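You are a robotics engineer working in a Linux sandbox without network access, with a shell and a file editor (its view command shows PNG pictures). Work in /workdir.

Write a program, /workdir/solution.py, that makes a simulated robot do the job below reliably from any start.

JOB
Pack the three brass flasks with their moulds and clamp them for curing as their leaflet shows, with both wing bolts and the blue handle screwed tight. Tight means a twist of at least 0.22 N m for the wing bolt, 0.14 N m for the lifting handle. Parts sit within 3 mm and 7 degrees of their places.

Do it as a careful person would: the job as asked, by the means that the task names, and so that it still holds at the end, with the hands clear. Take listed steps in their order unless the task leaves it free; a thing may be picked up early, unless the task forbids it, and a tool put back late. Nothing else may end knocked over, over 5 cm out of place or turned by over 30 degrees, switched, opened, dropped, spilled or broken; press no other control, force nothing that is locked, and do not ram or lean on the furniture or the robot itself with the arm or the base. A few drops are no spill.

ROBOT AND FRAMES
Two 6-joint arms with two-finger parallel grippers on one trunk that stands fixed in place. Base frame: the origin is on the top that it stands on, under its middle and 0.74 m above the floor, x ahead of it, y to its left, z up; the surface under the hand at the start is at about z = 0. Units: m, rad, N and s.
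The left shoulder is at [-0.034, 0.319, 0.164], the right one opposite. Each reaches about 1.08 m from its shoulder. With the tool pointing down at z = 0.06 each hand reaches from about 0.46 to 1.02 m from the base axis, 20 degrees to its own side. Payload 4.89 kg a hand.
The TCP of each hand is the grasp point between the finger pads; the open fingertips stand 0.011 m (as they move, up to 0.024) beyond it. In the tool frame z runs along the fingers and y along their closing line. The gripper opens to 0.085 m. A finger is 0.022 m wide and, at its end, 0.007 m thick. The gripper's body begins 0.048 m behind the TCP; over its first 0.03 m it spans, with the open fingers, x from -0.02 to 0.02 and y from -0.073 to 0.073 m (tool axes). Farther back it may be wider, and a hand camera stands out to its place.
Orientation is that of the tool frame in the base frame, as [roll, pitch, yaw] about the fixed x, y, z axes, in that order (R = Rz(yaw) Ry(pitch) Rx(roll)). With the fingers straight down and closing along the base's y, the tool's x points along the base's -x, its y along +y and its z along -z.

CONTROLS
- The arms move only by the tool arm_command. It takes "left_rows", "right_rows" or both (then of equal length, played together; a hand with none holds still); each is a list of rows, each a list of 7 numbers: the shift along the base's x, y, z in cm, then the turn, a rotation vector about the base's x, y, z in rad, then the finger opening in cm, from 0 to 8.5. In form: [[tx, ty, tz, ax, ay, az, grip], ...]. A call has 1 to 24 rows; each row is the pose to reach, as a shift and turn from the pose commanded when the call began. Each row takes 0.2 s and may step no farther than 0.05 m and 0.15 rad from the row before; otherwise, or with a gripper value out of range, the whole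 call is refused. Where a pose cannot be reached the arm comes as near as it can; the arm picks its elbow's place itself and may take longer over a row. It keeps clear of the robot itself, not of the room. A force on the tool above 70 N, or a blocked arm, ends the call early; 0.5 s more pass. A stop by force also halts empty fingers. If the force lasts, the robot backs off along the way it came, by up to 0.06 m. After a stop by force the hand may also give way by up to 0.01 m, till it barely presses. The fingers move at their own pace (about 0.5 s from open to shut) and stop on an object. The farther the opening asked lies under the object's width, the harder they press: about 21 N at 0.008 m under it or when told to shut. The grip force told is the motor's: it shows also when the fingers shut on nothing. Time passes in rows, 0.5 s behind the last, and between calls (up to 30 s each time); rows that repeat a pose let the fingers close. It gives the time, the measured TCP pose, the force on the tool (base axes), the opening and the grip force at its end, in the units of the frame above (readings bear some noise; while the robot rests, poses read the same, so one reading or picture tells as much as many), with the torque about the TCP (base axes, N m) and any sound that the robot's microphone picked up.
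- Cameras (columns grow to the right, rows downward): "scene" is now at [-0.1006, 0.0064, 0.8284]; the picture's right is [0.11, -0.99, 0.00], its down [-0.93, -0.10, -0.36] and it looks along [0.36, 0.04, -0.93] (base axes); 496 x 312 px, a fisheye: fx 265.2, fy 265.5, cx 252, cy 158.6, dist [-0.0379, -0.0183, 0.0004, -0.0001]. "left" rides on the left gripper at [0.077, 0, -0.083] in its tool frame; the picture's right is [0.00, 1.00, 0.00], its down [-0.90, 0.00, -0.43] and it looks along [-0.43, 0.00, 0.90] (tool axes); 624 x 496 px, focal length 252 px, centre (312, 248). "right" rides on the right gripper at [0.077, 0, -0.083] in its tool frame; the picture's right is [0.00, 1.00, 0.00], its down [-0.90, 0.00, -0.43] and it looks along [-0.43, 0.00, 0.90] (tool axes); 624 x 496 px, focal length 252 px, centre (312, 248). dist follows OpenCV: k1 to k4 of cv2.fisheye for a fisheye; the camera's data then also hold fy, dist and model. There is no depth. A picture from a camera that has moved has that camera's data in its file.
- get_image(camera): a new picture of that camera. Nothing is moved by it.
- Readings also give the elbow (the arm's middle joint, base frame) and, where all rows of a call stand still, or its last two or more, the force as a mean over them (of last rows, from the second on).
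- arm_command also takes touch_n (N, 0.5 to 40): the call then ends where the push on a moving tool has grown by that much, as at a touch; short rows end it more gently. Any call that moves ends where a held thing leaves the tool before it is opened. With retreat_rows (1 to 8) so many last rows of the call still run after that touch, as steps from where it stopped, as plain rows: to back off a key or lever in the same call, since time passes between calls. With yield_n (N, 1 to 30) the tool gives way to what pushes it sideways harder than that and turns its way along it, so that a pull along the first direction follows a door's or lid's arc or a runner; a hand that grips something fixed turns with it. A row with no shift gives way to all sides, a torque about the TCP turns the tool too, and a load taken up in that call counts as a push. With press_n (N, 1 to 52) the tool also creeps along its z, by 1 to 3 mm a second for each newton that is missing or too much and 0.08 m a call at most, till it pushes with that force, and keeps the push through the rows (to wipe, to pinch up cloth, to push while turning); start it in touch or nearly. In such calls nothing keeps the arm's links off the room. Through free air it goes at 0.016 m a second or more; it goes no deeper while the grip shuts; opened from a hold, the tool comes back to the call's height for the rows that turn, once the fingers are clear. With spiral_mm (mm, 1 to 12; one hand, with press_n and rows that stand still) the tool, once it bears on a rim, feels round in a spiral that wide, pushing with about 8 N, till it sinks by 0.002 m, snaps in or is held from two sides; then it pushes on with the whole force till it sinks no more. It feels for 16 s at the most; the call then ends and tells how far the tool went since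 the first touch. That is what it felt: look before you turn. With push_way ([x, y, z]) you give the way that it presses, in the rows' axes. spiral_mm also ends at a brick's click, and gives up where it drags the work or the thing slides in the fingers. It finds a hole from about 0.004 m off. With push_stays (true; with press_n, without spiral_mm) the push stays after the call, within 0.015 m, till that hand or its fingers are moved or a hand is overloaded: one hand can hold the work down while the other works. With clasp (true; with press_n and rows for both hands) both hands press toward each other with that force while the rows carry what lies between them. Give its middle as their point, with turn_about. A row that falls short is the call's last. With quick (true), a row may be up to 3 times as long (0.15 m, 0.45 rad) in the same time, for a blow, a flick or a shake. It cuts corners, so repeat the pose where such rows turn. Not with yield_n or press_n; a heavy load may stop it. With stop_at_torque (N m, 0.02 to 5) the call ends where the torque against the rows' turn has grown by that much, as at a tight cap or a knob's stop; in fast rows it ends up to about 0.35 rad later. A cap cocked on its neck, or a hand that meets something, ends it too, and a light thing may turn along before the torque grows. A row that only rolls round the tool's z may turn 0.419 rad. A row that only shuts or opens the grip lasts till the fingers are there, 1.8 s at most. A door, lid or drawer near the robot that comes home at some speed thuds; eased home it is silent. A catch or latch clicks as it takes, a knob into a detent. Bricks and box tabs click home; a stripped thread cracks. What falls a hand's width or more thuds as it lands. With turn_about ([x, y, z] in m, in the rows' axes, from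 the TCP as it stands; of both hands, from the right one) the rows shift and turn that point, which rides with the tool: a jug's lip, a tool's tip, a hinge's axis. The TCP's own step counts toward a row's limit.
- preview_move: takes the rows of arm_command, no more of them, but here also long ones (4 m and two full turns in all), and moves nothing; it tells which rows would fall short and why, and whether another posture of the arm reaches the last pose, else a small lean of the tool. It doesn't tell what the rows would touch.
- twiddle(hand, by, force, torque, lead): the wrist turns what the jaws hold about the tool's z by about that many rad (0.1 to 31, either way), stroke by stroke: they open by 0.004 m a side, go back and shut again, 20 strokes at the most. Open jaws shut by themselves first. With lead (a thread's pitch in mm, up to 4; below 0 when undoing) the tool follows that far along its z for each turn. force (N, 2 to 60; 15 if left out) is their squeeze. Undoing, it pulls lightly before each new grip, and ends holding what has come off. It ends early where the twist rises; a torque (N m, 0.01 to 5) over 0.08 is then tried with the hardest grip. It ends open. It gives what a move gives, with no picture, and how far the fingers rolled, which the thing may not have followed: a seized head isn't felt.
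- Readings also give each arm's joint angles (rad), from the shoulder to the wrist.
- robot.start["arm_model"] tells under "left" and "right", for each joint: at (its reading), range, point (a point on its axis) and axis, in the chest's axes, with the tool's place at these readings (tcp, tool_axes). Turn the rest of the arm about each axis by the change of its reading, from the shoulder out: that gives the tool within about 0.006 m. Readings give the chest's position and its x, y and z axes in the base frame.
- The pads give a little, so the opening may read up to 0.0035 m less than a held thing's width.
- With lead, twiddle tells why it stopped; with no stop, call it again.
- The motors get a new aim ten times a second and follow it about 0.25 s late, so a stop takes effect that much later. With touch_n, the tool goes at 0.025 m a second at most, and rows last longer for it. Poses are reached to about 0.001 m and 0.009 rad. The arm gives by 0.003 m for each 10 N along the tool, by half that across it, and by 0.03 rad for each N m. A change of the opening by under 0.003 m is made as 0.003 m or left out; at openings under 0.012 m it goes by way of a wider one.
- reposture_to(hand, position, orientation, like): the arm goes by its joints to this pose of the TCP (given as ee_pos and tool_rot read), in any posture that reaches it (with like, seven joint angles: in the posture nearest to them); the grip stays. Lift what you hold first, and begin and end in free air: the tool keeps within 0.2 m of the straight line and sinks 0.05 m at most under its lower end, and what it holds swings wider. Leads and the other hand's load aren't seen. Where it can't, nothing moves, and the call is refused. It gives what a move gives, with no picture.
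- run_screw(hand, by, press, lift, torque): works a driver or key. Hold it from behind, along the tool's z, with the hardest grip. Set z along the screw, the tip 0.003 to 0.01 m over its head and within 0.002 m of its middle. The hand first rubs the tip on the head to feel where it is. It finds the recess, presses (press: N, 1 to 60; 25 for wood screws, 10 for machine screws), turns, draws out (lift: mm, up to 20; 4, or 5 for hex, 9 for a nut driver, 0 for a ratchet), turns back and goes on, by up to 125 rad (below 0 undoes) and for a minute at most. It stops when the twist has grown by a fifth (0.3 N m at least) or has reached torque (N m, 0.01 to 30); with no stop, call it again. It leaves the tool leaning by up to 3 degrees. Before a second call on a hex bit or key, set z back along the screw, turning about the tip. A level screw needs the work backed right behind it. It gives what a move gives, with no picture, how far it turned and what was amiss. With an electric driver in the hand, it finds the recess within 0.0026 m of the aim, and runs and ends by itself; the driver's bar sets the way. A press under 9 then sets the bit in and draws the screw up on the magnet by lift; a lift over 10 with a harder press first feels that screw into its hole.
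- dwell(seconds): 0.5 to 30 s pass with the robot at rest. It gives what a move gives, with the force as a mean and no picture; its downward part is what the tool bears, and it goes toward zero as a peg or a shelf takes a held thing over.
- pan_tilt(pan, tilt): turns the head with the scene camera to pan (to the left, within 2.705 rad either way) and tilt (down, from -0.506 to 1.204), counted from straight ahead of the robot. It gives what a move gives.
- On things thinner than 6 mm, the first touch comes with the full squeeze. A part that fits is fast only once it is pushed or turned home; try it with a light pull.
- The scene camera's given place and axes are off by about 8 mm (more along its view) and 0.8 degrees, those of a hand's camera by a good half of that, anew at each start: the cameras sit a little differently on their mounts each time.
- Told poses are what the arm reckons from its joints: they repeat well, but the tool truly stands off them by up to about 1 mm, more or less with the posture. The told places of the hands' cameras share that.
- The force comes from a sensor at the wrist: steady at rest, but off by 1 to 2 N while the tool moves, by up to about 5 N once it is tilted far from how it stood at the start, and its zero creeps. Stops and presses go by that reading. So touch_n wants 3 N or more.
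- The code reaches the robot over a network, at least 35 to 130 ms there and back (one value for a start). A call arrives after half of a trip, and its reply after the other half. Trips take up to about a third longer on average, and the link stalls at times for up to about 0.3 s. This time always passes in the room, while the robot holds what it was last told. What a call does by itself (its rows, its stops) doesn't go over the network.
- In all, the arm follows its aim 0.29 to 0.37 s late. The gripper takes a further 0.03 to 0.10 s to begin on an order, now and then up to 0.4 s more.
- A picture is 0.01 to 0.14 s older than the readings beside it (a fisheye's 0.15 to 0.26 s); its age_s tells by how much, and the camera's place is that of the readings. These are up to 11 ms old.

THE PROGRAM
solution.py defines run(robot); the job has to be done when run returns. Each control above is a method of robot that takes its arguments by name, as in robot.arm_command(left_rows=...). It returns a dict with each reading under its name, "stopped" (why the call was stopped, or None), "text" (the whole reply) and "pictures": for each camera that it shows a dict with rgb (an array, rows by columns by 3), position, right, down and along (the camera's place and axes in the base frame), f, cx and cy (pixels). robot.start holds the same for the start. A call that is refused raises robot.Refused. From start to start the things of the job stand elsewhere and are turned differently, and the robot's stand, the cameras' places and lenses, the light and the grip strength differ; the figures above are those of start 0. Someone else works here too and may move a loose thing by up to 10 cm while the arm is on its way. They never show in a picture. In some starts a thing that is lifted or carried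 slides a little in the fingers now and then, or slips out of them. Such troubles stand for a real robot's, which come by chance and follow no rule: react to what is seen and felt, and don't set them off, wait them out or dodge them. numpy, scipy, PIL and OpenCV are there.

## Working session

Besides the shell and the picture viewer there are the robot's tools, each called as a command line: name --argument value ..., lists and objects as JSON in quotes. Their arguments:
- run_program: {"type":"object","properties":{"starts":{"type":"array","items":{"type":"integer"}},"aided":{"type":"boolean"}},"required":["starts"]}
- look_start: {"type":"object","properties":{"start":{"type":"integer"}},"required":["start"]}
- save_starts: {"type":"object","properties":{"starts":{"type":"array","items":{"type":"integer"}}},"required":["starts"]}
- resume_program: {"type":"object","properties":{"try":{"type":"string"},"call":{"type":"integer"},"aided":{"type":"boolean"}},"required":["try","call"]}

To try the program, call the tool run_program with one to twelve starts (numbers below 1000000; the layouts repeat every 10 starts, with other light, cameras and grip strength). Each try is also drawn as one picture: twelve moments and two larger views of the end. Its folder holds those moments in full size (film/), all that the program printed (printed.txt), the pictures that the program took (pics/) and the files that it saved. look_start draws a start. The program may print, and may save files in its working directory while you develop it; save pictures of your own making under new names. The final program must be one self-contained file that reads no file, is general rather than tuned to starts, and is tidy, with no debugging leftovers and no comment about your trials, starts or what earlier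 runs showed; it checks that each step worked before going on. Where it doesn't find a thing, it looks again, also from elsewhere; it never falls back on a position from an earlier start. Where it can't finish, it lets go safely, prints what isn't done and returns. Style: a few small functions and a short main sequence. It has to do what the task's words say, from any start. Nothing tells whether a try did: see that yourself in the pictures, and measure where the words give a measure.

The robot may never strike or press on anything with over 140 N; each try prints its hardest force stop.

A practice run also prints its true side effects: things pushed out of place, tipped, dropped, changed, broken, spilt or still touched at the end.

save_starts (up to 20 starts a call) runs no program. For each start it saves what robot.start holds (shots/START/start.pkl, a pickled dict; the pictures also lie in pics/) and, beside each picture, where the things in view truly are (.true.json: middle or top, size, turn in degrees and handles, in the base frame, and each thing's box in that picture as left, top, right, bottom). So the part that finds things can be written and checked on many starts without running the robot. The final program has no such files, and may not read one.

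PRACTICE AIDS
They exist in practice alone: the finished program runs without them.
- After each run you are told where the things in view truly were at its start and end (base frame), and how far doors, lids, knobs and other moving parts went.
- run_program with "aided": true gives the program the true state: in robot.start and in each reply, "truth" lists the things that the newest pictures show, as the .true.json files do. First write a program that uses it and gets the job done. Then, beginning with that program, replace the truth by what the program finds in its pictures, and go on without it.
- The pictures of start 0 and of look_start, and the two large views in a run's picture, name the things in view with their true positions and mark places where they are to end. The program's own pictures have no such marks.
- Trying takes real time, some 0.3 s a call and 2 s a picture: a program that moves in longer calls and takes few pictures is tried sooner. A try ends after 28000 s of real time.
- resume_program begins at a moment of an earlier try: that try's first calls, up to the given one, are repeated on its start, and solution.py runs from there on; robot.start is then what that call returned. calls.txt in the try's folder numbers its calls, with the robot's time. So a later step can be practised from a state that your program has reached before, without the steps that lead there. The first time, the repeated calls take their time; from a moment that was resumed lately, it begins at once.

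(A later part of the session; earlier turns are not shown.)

View /workdir/tmp/v.png

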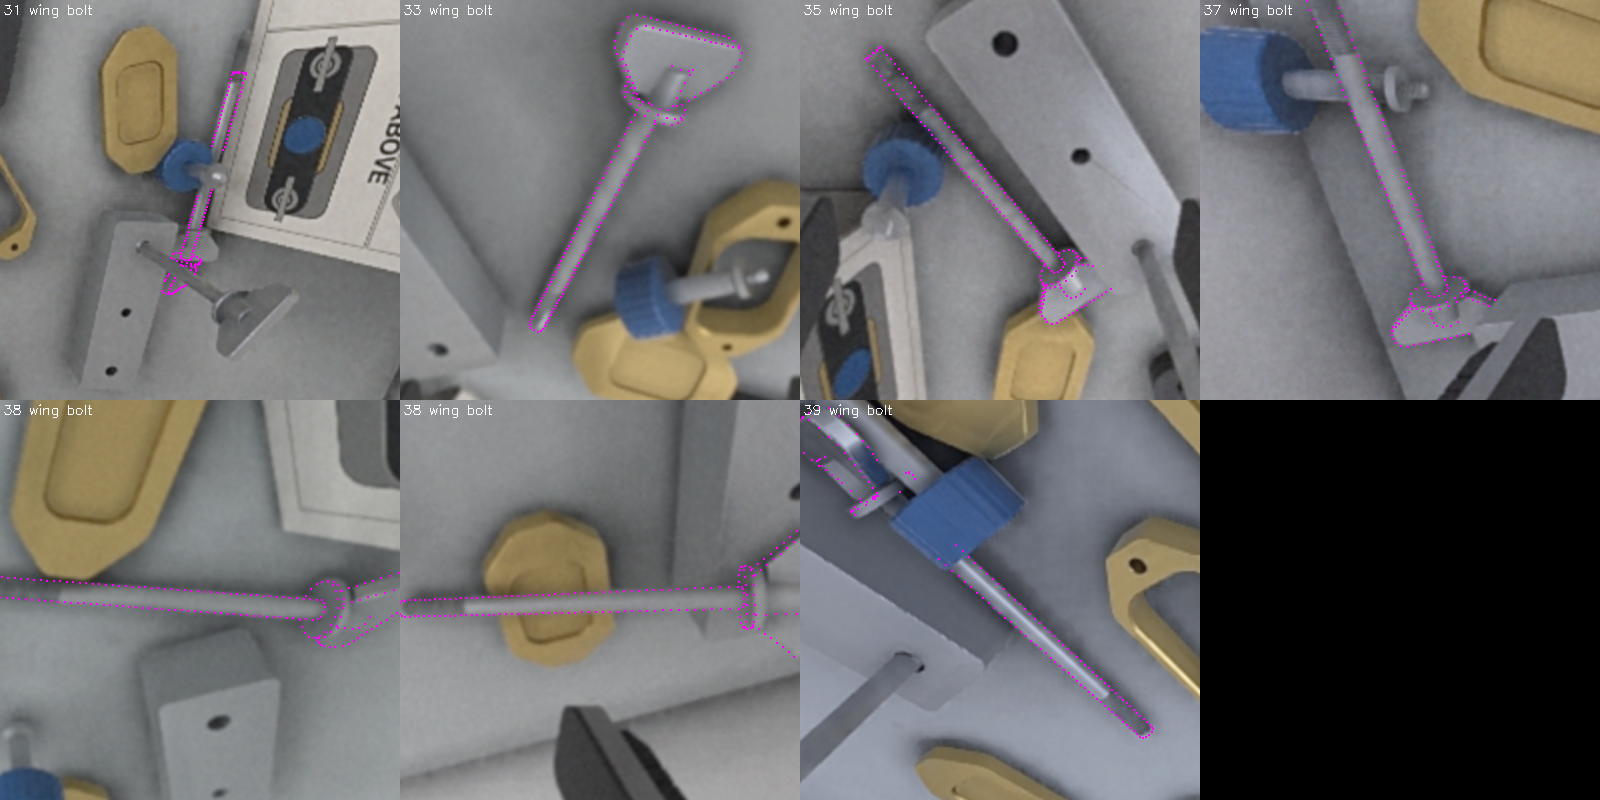

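```bash
cd /workdir/dev; wc -l p?_*.py hooks.py; cat p1_geometry.py p2_shapes.py
```

```text
  157 p1_geometry.py
  140 p2_shapes.py
  335 p3_vision.py
  249 p4_motion.py
  119 p5_survey.py
  553 p6_job.py
  102 hooks.py
 1655 total
"""Packs three dental flasks and clamps them, as the FLASK CLAMP leaflet shows.

Parts are found and measured by fitting edge models to the hand cameras' pictures; the same
models serve to plan grasps and paths. Poses are 4 x 4 matrices in the base frame, in metres.
"""
import collections
import contextlib
import copy
import functools
import itertools

import cv2
import numpy as np
from scipy.spatial.distance import cdist
from scipy.spatial.transform import Rotation

MM = 0.001
DEG = np.pi / 180
UP = np.array([0.0, 0.0, 1.0])


class Failed(Exception):
    """A step did not work."""


class NoWay(Failed):
    """The arm cannot get there safely."""


# ---------------------------------------------------------------- geometry

def shift(x=0.0, y=0.0, z=0.0):
    pose = np.eye(4)
    pose[:3, 3] = x, y, z
    return pose


def turn(axis, angle):
    i, j = {"x": (1, 2), "y": (2, 0), "z": (0, 1)}[axis]
    pose = np.eye(4)
    pose[i, i] = pose[j, j] = np.cos(angle)
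    pose[j, i], pose[i, j] = np.sin(angle), -np.sin(angle)
    return pose


def twist(step):
    """The pose of a six-vector: a shift and a rotation vector."""
    pose = shift(*step[:3])
    pose[:3, :3] = Rotation.from_rotvec(step[3:6]).as_matrix()
    return pose


def moved(pose, step):
    """The pose shifted, and turned about its own origin, along the base's axes."""
    return shift(*pose[:3, 3]) @ twist(step) @ shift(*-pose[:3, 3]) @ pose


def offset(start, end):
    """The six-vector that moves one pose to another."""
    return np.r_[end[:3, 3] - start[:3, 3], Rotation.from_matrix(end[:3, :3] @ start[:3, :3].T).as_rotvec()]


def apply(pose, points):
    return points @ pose[:3, :3].T + pose[:3, 3]


def carried(pose, spheres):
    return np.c_[apply(pose, spheres[:, :3]), spheres[:, 3]]


def grown(spheres, margin):
    return spheres + [0, 0, 0, margin]


def heading(pose):
    return np.arctan2(pose[1, 0], pose[0, 0])


def unit(vectors):
    return vectors / np.maximum(norm(vectors, axis=-1, keepdims=True), 1e-12)


def pointing_down(yaw, tilt=0.0):
    """Tool axes with the camera on the side of yaw and the fingertips tilted away from it."""
    return turn("z", yaw) @ turn("y", tilt) @ turn("x", np.pi)


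norm, inv = np.linalg.norm, np.linalg.inv


# ---------------------------------------------------------------- the arms

SHOULDER = np.array([0.06, -0.42, 0.164])
UPPER_ARM, FOREARM, SIDE_OFFSET, WRIST, TOOL = 0.425, 0.392, 0.134, 0.1, 0.242
TOOL_AT_ZERO = np.array([[-1.0, 0, 0, 0], [0, 0, 1, TOOL], [0, 1, 0, 0], [0, 0, 0, 1]])
MIRROR = {"right": np.eye(4), "left": np.diag([1.0, -1, 1, 1])}
JOINT_LOW = np.array([-2.0, -1.5, 0.25, -1.0, 0.5, -2.98])
JOINT_HIGH = np.array([2.0, 1.85, 2.8, 4.6, 2.64, 2.98])


def forward(side, joints):
    """The tool's pose, and spheres (x, y, z, radius) round the arm's links."""
    shoulder = MIRROR[side] @ shift(*SHOULDER) @ turn("z", joints[0]) @ turn("y", joints[1])
    elbow = shoulder @ shift(z=UPPER_ARM) @ turn("y", joints[2])
    wrist = elbow @ shift(z=FOREARM) @ turn("y", -joints[3])
    tool = wrist @ shift(WRIST, SIDE_OFFSET) @ turn("x", -joints[4]) @ turn("y", joints[5]) @ TOOL_AT_ZERO
    return tool @ MIRROR[side], np.vstack([carried(*link) for link in zip((shoulder, elbow, wrist), LINKS)])


def inverse(side, pose):
    """The joint angles for a pose of the tool, elbow up; None where it is out of reach."""
    centre = shift(*-SHOULDER) @ MIRROR[side] @ pose @ MIRROR[side] @ inv(TOOL_AT_ZERO)
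    radius = norm(centre[:2, 3])
    if radius < SIDE_OFFSET + 0.02:
        return None
    pan = np.arctan2(centre[1, 3], centre[0, 3]) - np.arcsin(SIDE_OFFSET / radius)
    local = turn("z", -pan) @ centre
    pitch = np.arctan2(-local[0, 1], -local[2, 1])
    out, up = local[0, 3] - WRIST * np.cos(pitch), local[2, 3] + WRIST * np.sin(pitch)
    cosine = (out ** 2 + up ** 2 - UPPER_ARM ** 2 - FOREARM ** 2) / (2 * UPPER_ARM * FOREARM)
    bend = np.arccos(np.clip(cosine, -1, 1))
    lift = np.arctan2(out, up) - np.arctan2(FOREARM * np.sin(bend), UPPER_ARM + FOREARM * cosine)
    joints = np.array([pan, lift, bend, lift + bend - pitch, np.arccos(np.clip(local[1, 1], -1, 1)),
                       np.arctan2(-local[1, 0], local[1, 2])])
    return joints if (joints > JOINT_LOW).all() and (joints < JOINT_HIGH).all() else None


def beads(start, end, count):
    """Spheres in a row, from and to (x, y, z, radius) in mm."""
    return np.linspace(start, end, count) * MM


LINKS = [np.vstack([beads((0, 40, 0, 62), (0, 150, 0, 62), 4), beads((0, 138, 50, 50), (0, 138, 400, 50), 8)]),
         np.vstack([beads((0, 10, 0, 60), (0, 150, 0, 60), 4), beads((0, 7, 50, 42), (0, 7, 390, 42), 9)]),
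         np.vstack([beads((0, -15, 0, 42), (0, 130, 0, 42), 5), beads((-20, 134, 0, 42), (110, 134, 0, 42), 5)])]


def fingertip(opening):
    """How far the fingertips stand beyond the TCP."""
    return np.sqrt(0.0575 ** 2 - (opening / 2 - 0.0056) ** 2) - 0.033


@functools.lru_cache
def hand_spheres(opening):
    """Spheres round the fingers, their links, the gripper's body and the camera, in the tool frame."""
    gap, tip = opening / 2 / MM, fingertip(opening) / MM
    knuckle, elbow = (gap + 25, tip - 51), (55 + min(gap, 25) * 0.3, -60 - gap * 0.55)
    rows = [beads((0, 0, -118, 40), (0, 0, -260, 42), 7), beads((0, -22, -72, 21), (0, 22, -72, 21), 3),
            beads((81, -5, -97, 22), (81, 5, -97, 22), 2), beads((45, 0, -118, 9), (62, 0, -110, 9), 2),
            beads((-42, 0, -92, 19), (-42, 0, -110, 19), 2)]
    for s in (-1, 1):
        rows += [beads((x, s * (gap + 3.5), tip - 3, 3.5), (x, s * (gap + 3.5), tip - 36, 3.5), 6) for x in (-8, 0, 8)]
        for x in (-1, 1):
            rows += [beads((7 * x, s * (gap + 9), tip - 12, 4.5), (9 * x, s * (gap + 10), tip - 44, 6), 5),
                     beads((11 * x, s * knuckle[0], knuckle[1], 8), (11 * x, s * elbow[0], elbow[1], 8), 5),
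                     beads((12 * x, s * (gap + 7), tip - 50, 8), (12 * x, s * 13, -78, 8), 4)]
    return np.vstack(rows)


# ---------------------------------------------------------------- the parts, in mm

def rounded(a, b, r):
    angles = np.concatenate([np.linspace(k, k + 1, 5) for k in range(4)]) * np.pi / 2
    corners = np.repeat([[1, 1], [-1, 1], [-1, -1], [1, -1]], 5, axis=0) * [a - r, b - r]
    return corners + r * np.c_[np.cos(angles), np.sin(angles)]


def circle(r, x=0.0, count=20):
    angles = np.arange(count) * 2 * np.pi / count
    return np.c_[x + r * np.cos(angles), r * np.sin(angles)]


def prism(outline, low, high=None, axes=(0, 1, 2)):
    """The two end faces of an extruded outline; with one height, the rim of a hole or a pocket."""
    return np.array([np.c_[outline, np.full(len(outline), z)][:, axes] for z in (low, high) if z is not None]) * MM


def planes_of(faces):
    """Twenty side planes and two end planes (normal, -distance) of a convex prism."""
    low, high = faces
    axis = unit(high[0] - low[0])
    sides = unit(np.cross(np.roll(low, -1, axis=0) - low, axis))
    sides *= np.sign(((low - low.mean(0)) * sides).sum())
    pick = np.arange(20) % len(low)
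    normals, corners = np.vstack([sides[pick], -axis, axis]), np.vstack([low[pick], low[0], high[0]])
    return np.c_[normals, -(normals * corners).sum(1)]


def edges_of(faces):
    """Rows of: point, tangent, the normals of the two faces that meet there, 1 if it shows only as an outline."""
    first, ahead = faces[0], np.roll(faces, -1, axis=1)
    if len(faces) == 1:
        lines = [(first, ahead[0], UP, UP, 0)]
    else:
        normals = planes_of(faces)[:, :3]
        sides = normals[:len(first)]
        lines = [(first, ahead[0], sides, normals[20], 0), (faces[1], ahead[1], sides, normals[21], 0),
                 (first, faces[1], sides, np.roll(sides, 1, axis=0), 1)]
    rows = []
    for *vectors, smooth in lines:
        for start, end, one, other in zip(*np.broadcast_arrays(*vectors)):
            count = max(1, round(norm(end - start) / 0.0025))
            rows += [np.r_[start + (k + 0.5) / count * (end - start), unit(end - start), one, other, smooth]
                     for k in range(count)]
    return np.array(rows)


class Kind:
    """A sort of part: its shape, main body first, its colour, its width between the jaws and how low the fingertips may go.

    `by_outline`: only its outline is matched, in a picture that brings out its colour.
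    """

    def __init__(self, name, colour, prisms, width=0.0, tip=0.0, hollow=False, is_round=False, by_outline=False):
        self.name, self.colour, self.body, self.width, self.tip = name, colour, prisms[0], width * MM, tip * MM
        self.hollow, self.is_round, self.by_outline = hollow, is_round, by_outline
        self.solids = np.array([planes_of(faces) for faces in prisms if len(faces) == 2])
        self.edges = np.vstack([edges_of(faces) for faces in prisms])
        self.edges[:, 12] += by_outline
        self.points, self.middle = self.edges[:, :3], self.body.mean((0, 1))


class Thing:
    def __init__(self, kind, pose):
        self.kind, self.pose = kind, pose

    @property
    def solids(self):
        return self.kind.solids @ inv(self.pose)

    @property
    def points(self):
        return apply(self.pose, self.kind.points)

    @property
    def place(self):
        return self.pose[:3, 3]

    @property
    def middle(self):
        return apply(self.pose, self.kind.middle)

    def nudged(self, change):
        """Its pose after a change, given in its own axes, about its middle."""
        return self.pose @ shift(*self.kind.middle) @ change @ shift(*-self.kind.middle)


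def as_one(things):
    """Several things as one rigid kind, whose frame is the base frame."""
    kind, edges = copy.copy(things[0].kind), []
    for thing in things:
        vectors = thing.kind.edges[:, 3:12].reshape(-1, 3) @ thing.pose[:3, :3].T
        edges.append(np.c_[thing.points, vectors.reshape(-1, 9), thing.kind.edges[:, 12]])
    kind.solids, kind.edges = np.vstack([thing.solids for thing in things]), np.vstack(edges)
    kind.points, kind.middle = kind.edges[:, :3], things[0].middle
    return kind


@functools.cache
def silhouette(kind):
    """The mere outline of a part's body, which a fit finds from farther off than the part's many edges."""
    return Kind(kind.name, kind.colour, [kind.body], hollow=kind.hollow, is_round=kind.is_round, by_outline=True)


OCTAGON = np.array([(45.8, -8.1), (45.8, 8.1), (27.8, 23.9), (-27.8, 23.9),
                    (-45.8, 8.1), (-45.8, -8.1), (-27.8, -23.9), (27.8, -23.9)])
POCKET, BOSS = rounded(25.3, 15.2, 8.9), rounded(24.7, 14.6, 8.4)
WING = np.array([(-8.2, 132), (8.2, 132), (21.8, 145), (21.8, 152), (19.6, 154.2), (-19.6, 154.2), (-21.8, 152), (-21.8, 145)])
POSTS, RACK_HOLES, PINS = (-60, 60), (-52.2, 52.2), (-38.5, 38.5)
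BRASS, STEEL, RED = (-0.25, 0.8, -0.17), (0.0, 0.0, 0.0), (-0.4, 1.0, 0.45)

BASE = Kind("base", STEEL, [prism(rounded(73.8, 35.9, 11.7), 0, 14), prism(POCKET, 14)]
            + [prism(circle(9, x), 14, 62.4) for x in POSTS] + [prism(circle(6.6, x), 62.4) for x in POSTS])
LOWER = Kind("lower half", BRASS, [prism(OCTAGON, 3.1, 18.8), prism(BOSS, 0, 3.1), prism(rounded(30.8, 20.7, 13.2), 18.8)]
             + [prism(circle(2.4, x, 8), 18.8, 29.3) for x in PINS], width=48, tip=5)
UPPER = Kind("upper half", BRASS, [prism(OCTAGON, 0, 17.9), prism(rounded(29.9, 19.9, 12.5), 17.9)]
             + [prism(circle(2.8, x, 8), 17.9) for x in PINS], width=48, tip=3, hollow=True)
LID = Kind("lid", BRASS, [prism(OCTAGON, 3.8, 12.1), prism(rounded(29.3, 19.3, 12), 0, 3.8), prism(POCKET, 12.1)],
           width=48, tip=4.2)
FLASK = (LOWER, UPPER, LID)
MOULD = [prism(rounded(29.65, 19.5, 12.6), 2, 18.7), prism(rounded(28.15, 18, 11.1), 20.7)]
MOULDS = [Kind(f"{name} mould", colour, MOULD, width=38.5, tip=13)
          for name, colour in (("yellow", (0.0, 0.95, -0.28)), ("blue", (0.0, -0.39, 0.08)), ("pink", (0.15, 0.44, 0.16)))]
PLATE = Kind("pressure plate", (-0.8, 0.0, 0.0),
             [prism(rounded(74.5, 18.8, 10.7), 3.2, 14.1), prism(BOSS, 0, 3.2), prism(circle(4.4, 0, 12), 14.1)]
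             + [prism(circle(5.9, x, 12), 14.1, 20) for x in POSTS] + [prism(circle(4.5, x, 12), 20) for x in POSTS],
             width=38, tip=4.5)
SPRING = Kind("spring", RED, [prism(circle(10.3), 2.8, 25)], width=20, tip=9, is_round=True, by_outline=True)
HANDLE = Kind("handle", (-0.4, -1.1, 0.0), [prism(circle(17.2), 41.3, 58), prism(circle(5, 0, 12), 11.5, 41.3),
                                            prism(circle(8.3), 7.5, 9.1), prism(circle(3.8, 0, 12), 0, 7.5)],
              width=34, tip=42, is_round=True)
ROD = [prism(circle(3.8, 0, 12), 0, 130)]
HEAD = [prism(WING, -2.9, 2.9, axes=(2, 0, 1)), prism(circle(6, 0, 12), 132, 145.5), prism(circle(10.7), 130, 132)]
BOLT = Kind("wing bolt", STEEL, ROD + HEAD, width=44, tip=142)
BOLT_HEAD, BOLT_SHAFT = Kind("bolt's head", STEEL, HEAD), Kind("bolt's shaft", STEEL, ROD)
RACK = Kind("rack", STEEL, [prism(rounded(70.1, 22.2, 4.3), 0, 33.6)]
            + [prism(circle(4.3, x, 12), 33.6) for x in (0, *RACK_HOLES)])
```

```bash
cd /workdir/dev; cat p3_vision.py
```

```text
# ---------------------------------------------------------------- seeing

CAMERA = shift(0.0768, 0, -0.0831) @ turn("y", -0.4443) @ turn("z", np.pi / 2)

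# How far a pose is trusted before a fit: shifts and turns along the thing's own axes.
UPRIGHT = np.array([0.005, 0.005, 1e-5, 1e-4, 1e-4, 0.1])
LEANING = np.array([0.004, 0.004, 2e-4, 0.02, 0.02, 0.1])
AS_GRIPPED = np.array([0.004, 5e-4, 1e-5, 0.005, 1e-4, 0.005])
SLID = np.array([5e-5, 5e-4, 0.004, 0.005, 1e-4, 0.005])
SWUNG = np.array([0.004, 5e-4, 1e-5, 0.005, 0.1, 0.005])
SLIPPED = np.array([0.004, 5e-4, 0.004, 0.005, 0.1, 0.005])
TUMBLED = np.array([0.006, 0.006, 0.006, 0.2, 0.2, 0.2])
MOUNT = np.array([0.008, 0.008, 0.008, 0.015, 0.015, 0.015, 0.001])


def gleam(colours, width):
    """Brings out what is narrow and brighter than its surroundings, as a steel rod is."""
    disc = cv2.getStructuringElement(cv2.MORPH_ELLIPSE, (width, width))
    return cv2.morphologyEx(cv2.GaussianBlur(colours[..., 0].copy(), (0, 0), 0.8), cv2.MORPH_TOPHAT, disc)


class View:
    """A picture of a hand camera. `mount` is its arm's correction: six for the camera, one for the table's height."""

    def __init__(self, picture, mount, opening):
        self.focus, self.centre, self.mount = picture["f"], np.array([picture["cx"], picture["cy"]]), mount
        self.told = shift(*picture["position"])
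        self.told[:3, :3] = Rotation.from_matrix(np.c_[picture["right"], picture["down"], picture["along"]]).as_matrix()
        self.clear = np.zeros(picture["rgb"].shape[:2], "u1")
        self.clear[4:-4, 4:-4] = 1
        spheres = hand_spheres(opening)
        for point, radius in zip(apply(inv(CAMERA @ twist(mount)), spheres[:, :3]), spheres[:, 3]):
            if point[2] > radius + 0.005:
                pixel = np.int32(self.centre + self.focus * point[:2] / point[2])
                cv2.circle(self.clear, pixel.tolist(), int(self.focus * radius / point[2]) + 2, 0, -1)
        rgb = np.log(cv2.GaussianBlur(picture["rgb"].astype("f4"), (0, 0), 0.6) + 12)
        red, green, blue = cv2.split(rgb - np.median(rgb[::4, ::4][self.clear[::4, ::4] > 0], axis=0))
        self.colours = np.dstack([(red + green + blue) / 3, (red - blue) * 1.2, (red + blue - 2 * green) * 0.6])
        self.highlights = {RED: np.maximum(np.exp(red) - 1.1 * np.exp(green), 0), STEEL: gleam(self.colours, 13)}

    def highlight(self, colour):
        """A picture in which what has a colour is bright."""
        if colour not in self.highlights:
            self.highlights[colour] = 0.4 * self.colours @ unit(np.multiply(colour, [1e-4, 1, 1])).astype("f4")
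        return self.highlights[colour]

    @property
    def pose(self):
        return shift(z=self.mount[6]) @ self.told @ twist(self.mount)

    @property
    def tool(self):
        return shift(z=self.mount[6]) @ self.told @ inv(CAMERA)

    def pixels(self, points):
        local = apply(inv(self.pose), points)
        return (self.centre + self.focus * local[..., :2] / np.maximum(local[..., 2:], 1e-3)).astype("f4")

    def shows(self, points):
        return cv2.remap(self.clear, np.atleast_2d(self.pixels(points))[None], None, cv2.INTER_NEAREST)[0] > 0


def hidden(solids, points, eye, skin):
    """Which points have a solid, thinned by skin, between them and the eye."""
    near = solids[..., :3] @ points.T + solids[..., 3:] + skin
    far = (solids[..., :3] @ eye + solids[..., 3] + skin)[..., None]
    crossing = near / np.where(near == far, 1e-12, near - far)
    enter = np.where(near > 0, np.where(far > 0, 2, crossing), 0).max(1)
    leave = np.where(far > 0, np.where(near > 0, -1, crossing), 1).min(1)
    return (enter < leave).any(0)


def facing(edges, rays):
    """Which edges show along the rays to the eye, if nothing hides them."""
    one, other = ((rays * edges[:, k:k + 3]).sum(1) > 1e-6 for k in (6, 9))
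    return np.where(edges[:, 12] > 0, one ^ other, one | other)


def visible_edges(view, thing, scene):
    """The indices of the thing's edge points that the view should show."""
    edges, eye = thing.kind.edges, view.pose[:3, 3]
    own_eye = apply(inv(thing.pose), eye)
    points = thing.points
    index = np.flatnonzero(facing(edges, own_eye - edges[:, :3]) & view.shows(points))
    index = index[~hidden(thing.kind.solids, edges[index, :3], own_eye, 3e-4)]
    ray = unit(eye - points.mean(0))
    for other in scene:
        if other is not thing and len(index) and norm(np.cross(other.place - points.mean(0), ray)) < 0.2:
            index = index[~hidden(other.solids, points[index], eye, 2e-4)]
    return index


def match_edges(view, thing, points, tangents, reach):
    """Looks across each edge for a step in colour; gives the normals, the steps' offsets and their strengths."""
    pixels, kind = view.pixels(points), thing.kind
    along = unit(view.pixels(points + tangents * MM) - pixels)
    across = along[:, ::-1] * [1, -1]
    steps = np.arange(-reach - 1, reach + 1.01, 0.5)
    grid = pixels[:, None, None] + steps[:, None, None] * across[:, None, None] \
        + np.array([[-1.5], [0], [1.5]]) * along[:, None, None]
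    image = view.highlight(kind.colour) if kind.by_outline else view.colours
    samples = cv2.remap(image, grid.reshape(len(points), -1, 2).astype("f4"), None, cv2.INTER_CUBIC,
                        borderMode=cv2.BORDER_REPLICATE).reshape(*grid.shape[:3], -1).mean(2)
    rises, inward = samples[:, 2:] - samples[:, :-2], np.sign(((view.pixels(thing.middle) - pixels) * across).sum(1))
    slope = np.maximum(rises[..., 0] * inward[:, None], 0) if kind.by_outline else norm(rises, axis=2)
    before, here, after, steps = slope[:, :-2], slope[:, 1:-1], slope[:, 2:], steps[2:-2]
    peaks = here * ((here >= before) & (here > after))
    best = np.arange(len(points)), np.argmax(np.sqrt(peaks) * np.exp(-0.8 * (steps / reach) ** 2), axis=1)
    between = (before - after)[best] / np.minimum((before - 2 * here + after)[best], -1e-6)
    return across, steps[best[1]] + 0.25 * np.clip(between, -1, 1), peaks[best]


def matches(view, thing, index, reach):
    """Offsets (px) and strengths of the picture's edges, and how they change with the thing's pose and the mount."""
    own, camera = thing.kind.edges[index], view.pose
    points = apply(thing.pose, own[:, :3])
    across, offsets, strengths = match_edges(view, thing, points, own[:, 3:6] @ thing.pose[:3, :3].T, reach)
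    local = apply(inv(camera), points)
    in_camera = np.c_[across, -(across * local[:, :2]).sum(1) / local[:, 2]] * view.focus / local[:, 2:]
    in_base = in_camera @ camera[:3, :3].T
    in_thing = in_base @ thing.pose[:3, :3]
    return offsets, strengths, np.c_[in_thing, np.cross(own[:, :3] - thing.kind.points.mean(0), in_thing),
                                     -in_camera, -np.cross(local, in_camera), -in_base[:, 2]]


def fit(views, things, trust, scene=(), reaches=(7, 7, 5, 4, 3, 2, 2), mount=None):
    """Moves the things, and the camera's mount if given, till their edges lie on those in the views."""
    starts, count = [thing.pose for thing in things], 6 * len(things)
    stiffness = np.r_[np.tile(trust, len(things)), MOUNT * (1e-6 if mount is None else 1)] ** -2.0
    state = np.r_[np.zeros(count), np.zeros(7) if mount is None else mount]
    for turn_no, reach in enumerate(reaches):
        if turn_no % 3 == 0:
            seen = [(view, k, visible_edges(view, thing, scene)) for view in views for k, thing in enumerate(things)]
        normal, pull = np.diag(stiffness), -stiffness * state
        for view, k, index in seen:
            if len(index) >= 8:
                offsets, strengths, slopes = matches(view, things[k], index, reach)
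                weights = strengths ** 2 / (strengths ** 2 + 0.05 ** 2) / (1 + (offsets / (0.3 * reach)) ** 2)
                columns = np.r_[6 * k:6 * k + 6, count:count + 7]
                normal[np.ix_(columns, columns)] += slopes.T @ (slopes * weights[:, None])
                pull[columns] += slopes.T @ (weights * offsets)
        state += np.linalg.solve(normal, pull)
        for thing, start, step in zip(things, starts, state[:count].reshape(-1, 6)):
            middle = thing.kind.points.mean(0)
            thing.pose = start @ shift(*middle) @ twist(step) @ shift(*-middle)
        if mount is not None:
            mount[:] = state[count:]


def support(views, thing, scene=()):
    """The share of the thing's edges that the views bear out, 0 to 1; near views count most."""
    found = total = 0.0
    for view in views:
        index = visible_edges(view, thing, scene)
        if len(index) >= 8:
            offsets, strengths, slopes = matches(view, thing, index, 2)
            weights = (slopes[:, :3] ** 2).sum(1)
            found += weights @ (np.minimum(strengths / 0.06, 1) * np.exp(-offsets ** 2))
            total += weights.sum()
    return found / max(total, 1e-9)


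# ---------------------------------------------------------------- finding

CELL = 0.002
TABLE = np.stack(np.meshgrid(np.arange(0.0, 0.68, CELL), np.arange(-0.82, 0.32, CELL), indexing="ij"), axis=-1)


def mosaic(views, height):
    """The views seen from above at a height and blended: colours, and edges as doubled-angle vectors."""
    points = np.dstack([TABLE, np.full(TABLE.shape[:2], height)])
    total, weights = 0.0, 1e-3
    for view in views:
        pixels, rays = view.pixels(points), view.pose[:3, 3] - points
        colours = cv2.remap(view.colours, pixels, None, cv2.INTER_LINEAR)
        dx, dy = (cv2.Sobel(colours, cv2.CV_32F, *order, scale=0.125) for order in ((0, 1), (1, 0)))
        edges = np.dstack([(dx ** 2 - dy ** 2).sum(2), (2 * dx * dy).sum(2)])
        edges /= (dx ** 2 + dy ** 2).sum(2, keepdims=True) + 0.03 ** 2
        weight = cv2.remap(view.clear, pixels, None, cv2.INTER_NEAREST) * (rays[..., 2] / (rays ** 2).sum(2)) ** 6
        total, weights = total + np.dstack([colours, edges]) * weight[..., None], weights + weight
    blend = (total / weights[..., None]).astype("f4")
    return blend[..., :3], cv2.GaussianBlur(blend[..., 3:], (0, 0), 0.9)


def correlate(image, points, values):
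    """For each cell, the mean of image x values at the points around it."""
    cells = np.round(points / CELL).astype(int)
    half = np.abs(cells).max()
    kernel = np.zeros((2 * half + 1, 2 * half + 1), "f4")
    np.add.at(kernel, tuple((cells + half).T), values / len(points))
    return cv2.filter2D(image, -1, kernel, borderType=cv2.BORDER_CONSTANT)


def proposals(views, kind, rest, count):
    """The likeliest poses of a kind that lies as `rest` does, each with how well its colour agrees."""
    edges = kind.edges[facing(kind.edges, rest[2, :3]) & ~hidden(kind.solids, kind.points, 9 * rest[2, :3], 3e-4)]
    points, tangents = apply(rest, edges[:, :3]), edges[:, 3:6] @ rest[:3, :3].T
    radii = norm(points[:, :2], axis=1)
    height = points[radii.argmax(), 2]
    level = np.abs(points[:, 2] - height) < 0.008
    points, angles = points[level, :2], 2 * np.arctan2(tangents[level, 1], tangents[level, 0])
    colours, steps = mosaic(views, height)
    spread = np.r_[0.4, [0.12 + 0.22 * norm(kind.colour[1:])] * 2]
    alike = np.exp(-0.5 * (((colours - kind.colour) / spread) ** 2).sum(2)).astype("f4")
    if kind is silhouette(BOLT):
        alike *= np.minimum(gleam(colours, 7) / 0.12, 1)
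    step = np.pi if kind.is_round and rest[2, 2] > 0.9 else min(0.008 / radii.max(), 0.3)
    scores, tints, yaws = [], [], np.arange(0, np.pi, step / 2 if kind is silhouette(BOLT) else step)
    for yaw in yaws:
        turned = points @ turn("z", yaw)[:2, :2].T
        tint = correlate(alike, turned * 0.92, 1.0)
        if not kind.is_round:
            middle = correlate(alike, turned * 0.3, 1.0)
            tint *= 1 - middle if kind.hollow else np.sqrt(np.abs(middle))
        outline = correlate(steps[..., 0].copy(), turned, -np.cos(angles + 2 * yaw)) \
            + correlate(steps[..., 1].copy(), turned, -np.sin(angles + 2 * yaw))
        scores.append(outline * tint)
        tints.append(tint)
    scores = np.array(scores)
    best = scores.max(0)
    peaks = np.argwhere((best == cv2.dilate(best, np.ones((15, 15)))) & (best > 0.02))
    found = []
    for i, j in sorted(peaks, key=lambda cell: -best[tuple(cell)])[:count]:
        k = scores[:, i, j].argmax()
        found.append((Thing(kind, shift(*TABLE[i, j]) @ turn("z", yaws[k] - np.pi) @ rest), tints[k][i, j]))
    return found


IN_RACK = {HANDLE: shift(z=0.027), BOLT: shift(z=0.004)}


def identify(views, kinds, scene=(), least=0.33):
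    """Finds things of the listed kinds clear of those in the scene; each place goes to the kind that fits it best."""
    rated = []
    for kind in dict.fromkeys(kinds):
        for thing, tint in proposals(views, kind, IN_RACK.get(kind, np.eye(4)), 7 if kind.colour[1] > 0.7 else 4):
            fit(views, [thing], UPRIGHT, scene, reaches=(5, 5, 4, 3, 2))
            rated.append((support(views, thing, scene) * min(1.0, tint / 0.45), thing))
    found, wanted = [], list(kinds)
    for score, thing in sorted(rated, key=lambda pair: -pair[0]):
        if score > least and thing.kind in wanted and all(norm((thing.place - other.place)[:2]) > 0.025
                                                          for other in [*scene, *found]):
            found.append(thing)
            wanted.remove(thing.kind)
    return found


def best_fit(views, kind, poses, trust, scene):
    """The thing that the views bear out best, fitted from each of the poses, and its support."""
    things = [Thing(kind, pose) for pose in poses]
    for thing in things:
        fit(views, [thing], trust, scene)
    return max(((thing, support(views, thing, scene)) for thing in things), key=lambda pair: pair[1])


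def resting(kind, attitude):
    """The pose in which a part lies on the table in some attitude, with its middle over the origin."""
    return shift(*-apply(attitude, kind.middle)[:2], -apply(attitude, kind.points)[:, 2].min()) @ attitude


def rating(views, thing, scene):
    """The thing's support, less the share of it that would lie under the table or on other things' edges."""
    points = thing.points[::2]
    is_taken = cdist(points, np.vstack([other.points for other in scene])).min(1) < 0.002
    return support(views, thing, scene) - np.mean(is_taken | (points[:, 2] < -0.001))


def guesses(views, shape, poses, scene, earlier):
    """Where a silhouette may be, best first: at one of the poses, or lying anyhow where earlier views showed no such thing."""
    things = [Thing(shape, pose) for pose in poses]
    for attitude, z in itertools.product((np.eye(4), turn("y", np.pi / 2), turn("x", np.pi / 2)), (0, 0.017, 0.034)):
        things += [thing for thing, _ in proposals(views, shape, shift(z=z) @ resting(shape, attitude), 8)]
    scores = {}
    for k, thing in enumerate(things):
        fit(views, [thing], TUMBLED, reaches=(9, 7, 5, 4, 3, 2))
        scores[thing] = rating(views, thing, scene) - (0.1 if k < len(poses) else support(earlier, thing))
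    return sorted(things, key=scores.get, reverse=True)


KICKS = np.random.default_rng(0).normal(size=(60, 6))


def refined(views, thing, scene, kicks, reaches):
    """Fits a thing, and again after each of some kicks to the best pose so far; gives the best and its rating."""
    half, best = np.ptp(thing.kind.body, axis=(0, 1)) / 2, -np.inf
    scale = np.r_[0.003 + 0.12 * half, 0.012 / np.hypot(half[[1, 0, 0]], half[[2, 2, 1]])]
    for kick in [np.zeros(6), *kicks * scale]:
        trial = Thing(thing.kind, thing.nudged(twist(kick)))
        fit(views, [trial], TUMBLED, scene, reaches)
        if (score := rating(views, trial, scene)) > best:
            thing, best = trial, score
    return thing, best


def doubt(views, thing):
    """How much speaks against a part's top being where the pose has it, for parts whose edges do not tell."""
    if thing.kind not in MOULDS:
        return float(thing.kind is UPPER and thing.pose[2, 2] < 0)
    teeth, colour = apply(thing.pose, np.linspace((-0.006, 0, 0.022), (0.006, 0, 0.022), 5)), thing.kind.colour
    tints = [cv2.remap(view.highlight(colour), view.pixels(teeth)[None], None, cv2.INTER_LINEAR).mean() for view in views
             if unit(view.pose[:3, 3] - thing.place) @ thing.pose[:3, 2] > 0.2 and view.shows(teeth).all()]
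    return np.median(tints) / (0.4 * norm(colour[1:])) - 0.55 if tints else 0.0


def examine(views, kind, guess, scene):
    """Finds how a part lies from near views: first its silhouette, then which way up it is. Gives it and its rating."""
    body, _ = refined(views, guess, scene, KICKS, (12, 8, 5, 3, 2, 2))
    heads = [(z * MM, spin * DEG) for z in range(-24, 25, 6) for spin in range(0, 180, 30)] if kind is BOLT else [(0, 0)]
    sides = []
    for flip in (np.eye(4), turn("x", np.pi)):
        starts = [Thing(kind, body.nudged(flip @ shift(z=z) @ turn("z", spin))) for z, spin in heads]
        start, _ = max((refined(views, start, scene, KICKS[:0], (3, 3, 2)) for start in starts), key=lambda pair: pair[1])
        sides.append(refined(views, start, scene, 0.2 * KICKS[:12], (4, 3, 2, 2)))
    return max(sides, key=lambda pair: pair[1] - doubt(views, pair[0]))


def rack_round(views, handle):
    """The grey rack shows poorly from afar, so it is sought round the blue handle that stands in its middle."""
    poses = [shift(*handle.place[:2]) @ turn("z", -yaw) for yaw in np.arange(0, np.pi, 10 * DEG)]
    return best_fit(views, RACK, poses, UPRIGHT * [0.3, 0.3, 1, 1, 1, 1], [handle])


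def boundary(brightness, middle, yaws, least):
    """The nearest long straight edge on the table beyond `least`, as a frame on it with x pointing outward."""
    gaps, along = np.meshgrid(np.arange(least, least + 0.25, CELL), np.arange(-0.14, 0.14, 0.005), indexing="ij")
    frames, steps = [shift(*middle) @ turn("z", yaw) for yaw in yaws], []
    for frame in frames:
        cells = (apply(frame, np.dstack([gaps, along, 0 * gaps]))[..., :2] - TABLE[0, 0]) / CELL
        band = cv2.remap(brightness, cells[..., ::-1].astype("f4"), None, cv2.INTER_LINEAR, borderMode=cv2.BORDER_REPLICATE)
        steps.append(np.abs(np.median(band[2:] - band[:-2], axis=1)))
    strongest = np.max(steps, axis=0)
    peaks = np.flatnonzero((strongest > 0.5 * strongest.max()) & (strongest >= np.roll(strongest, -1)))
    return frames[np.argmax(steps, axis=0)[peaks[0]]] @ shift(x=gaps[peaks[0] + 1, 0])
```

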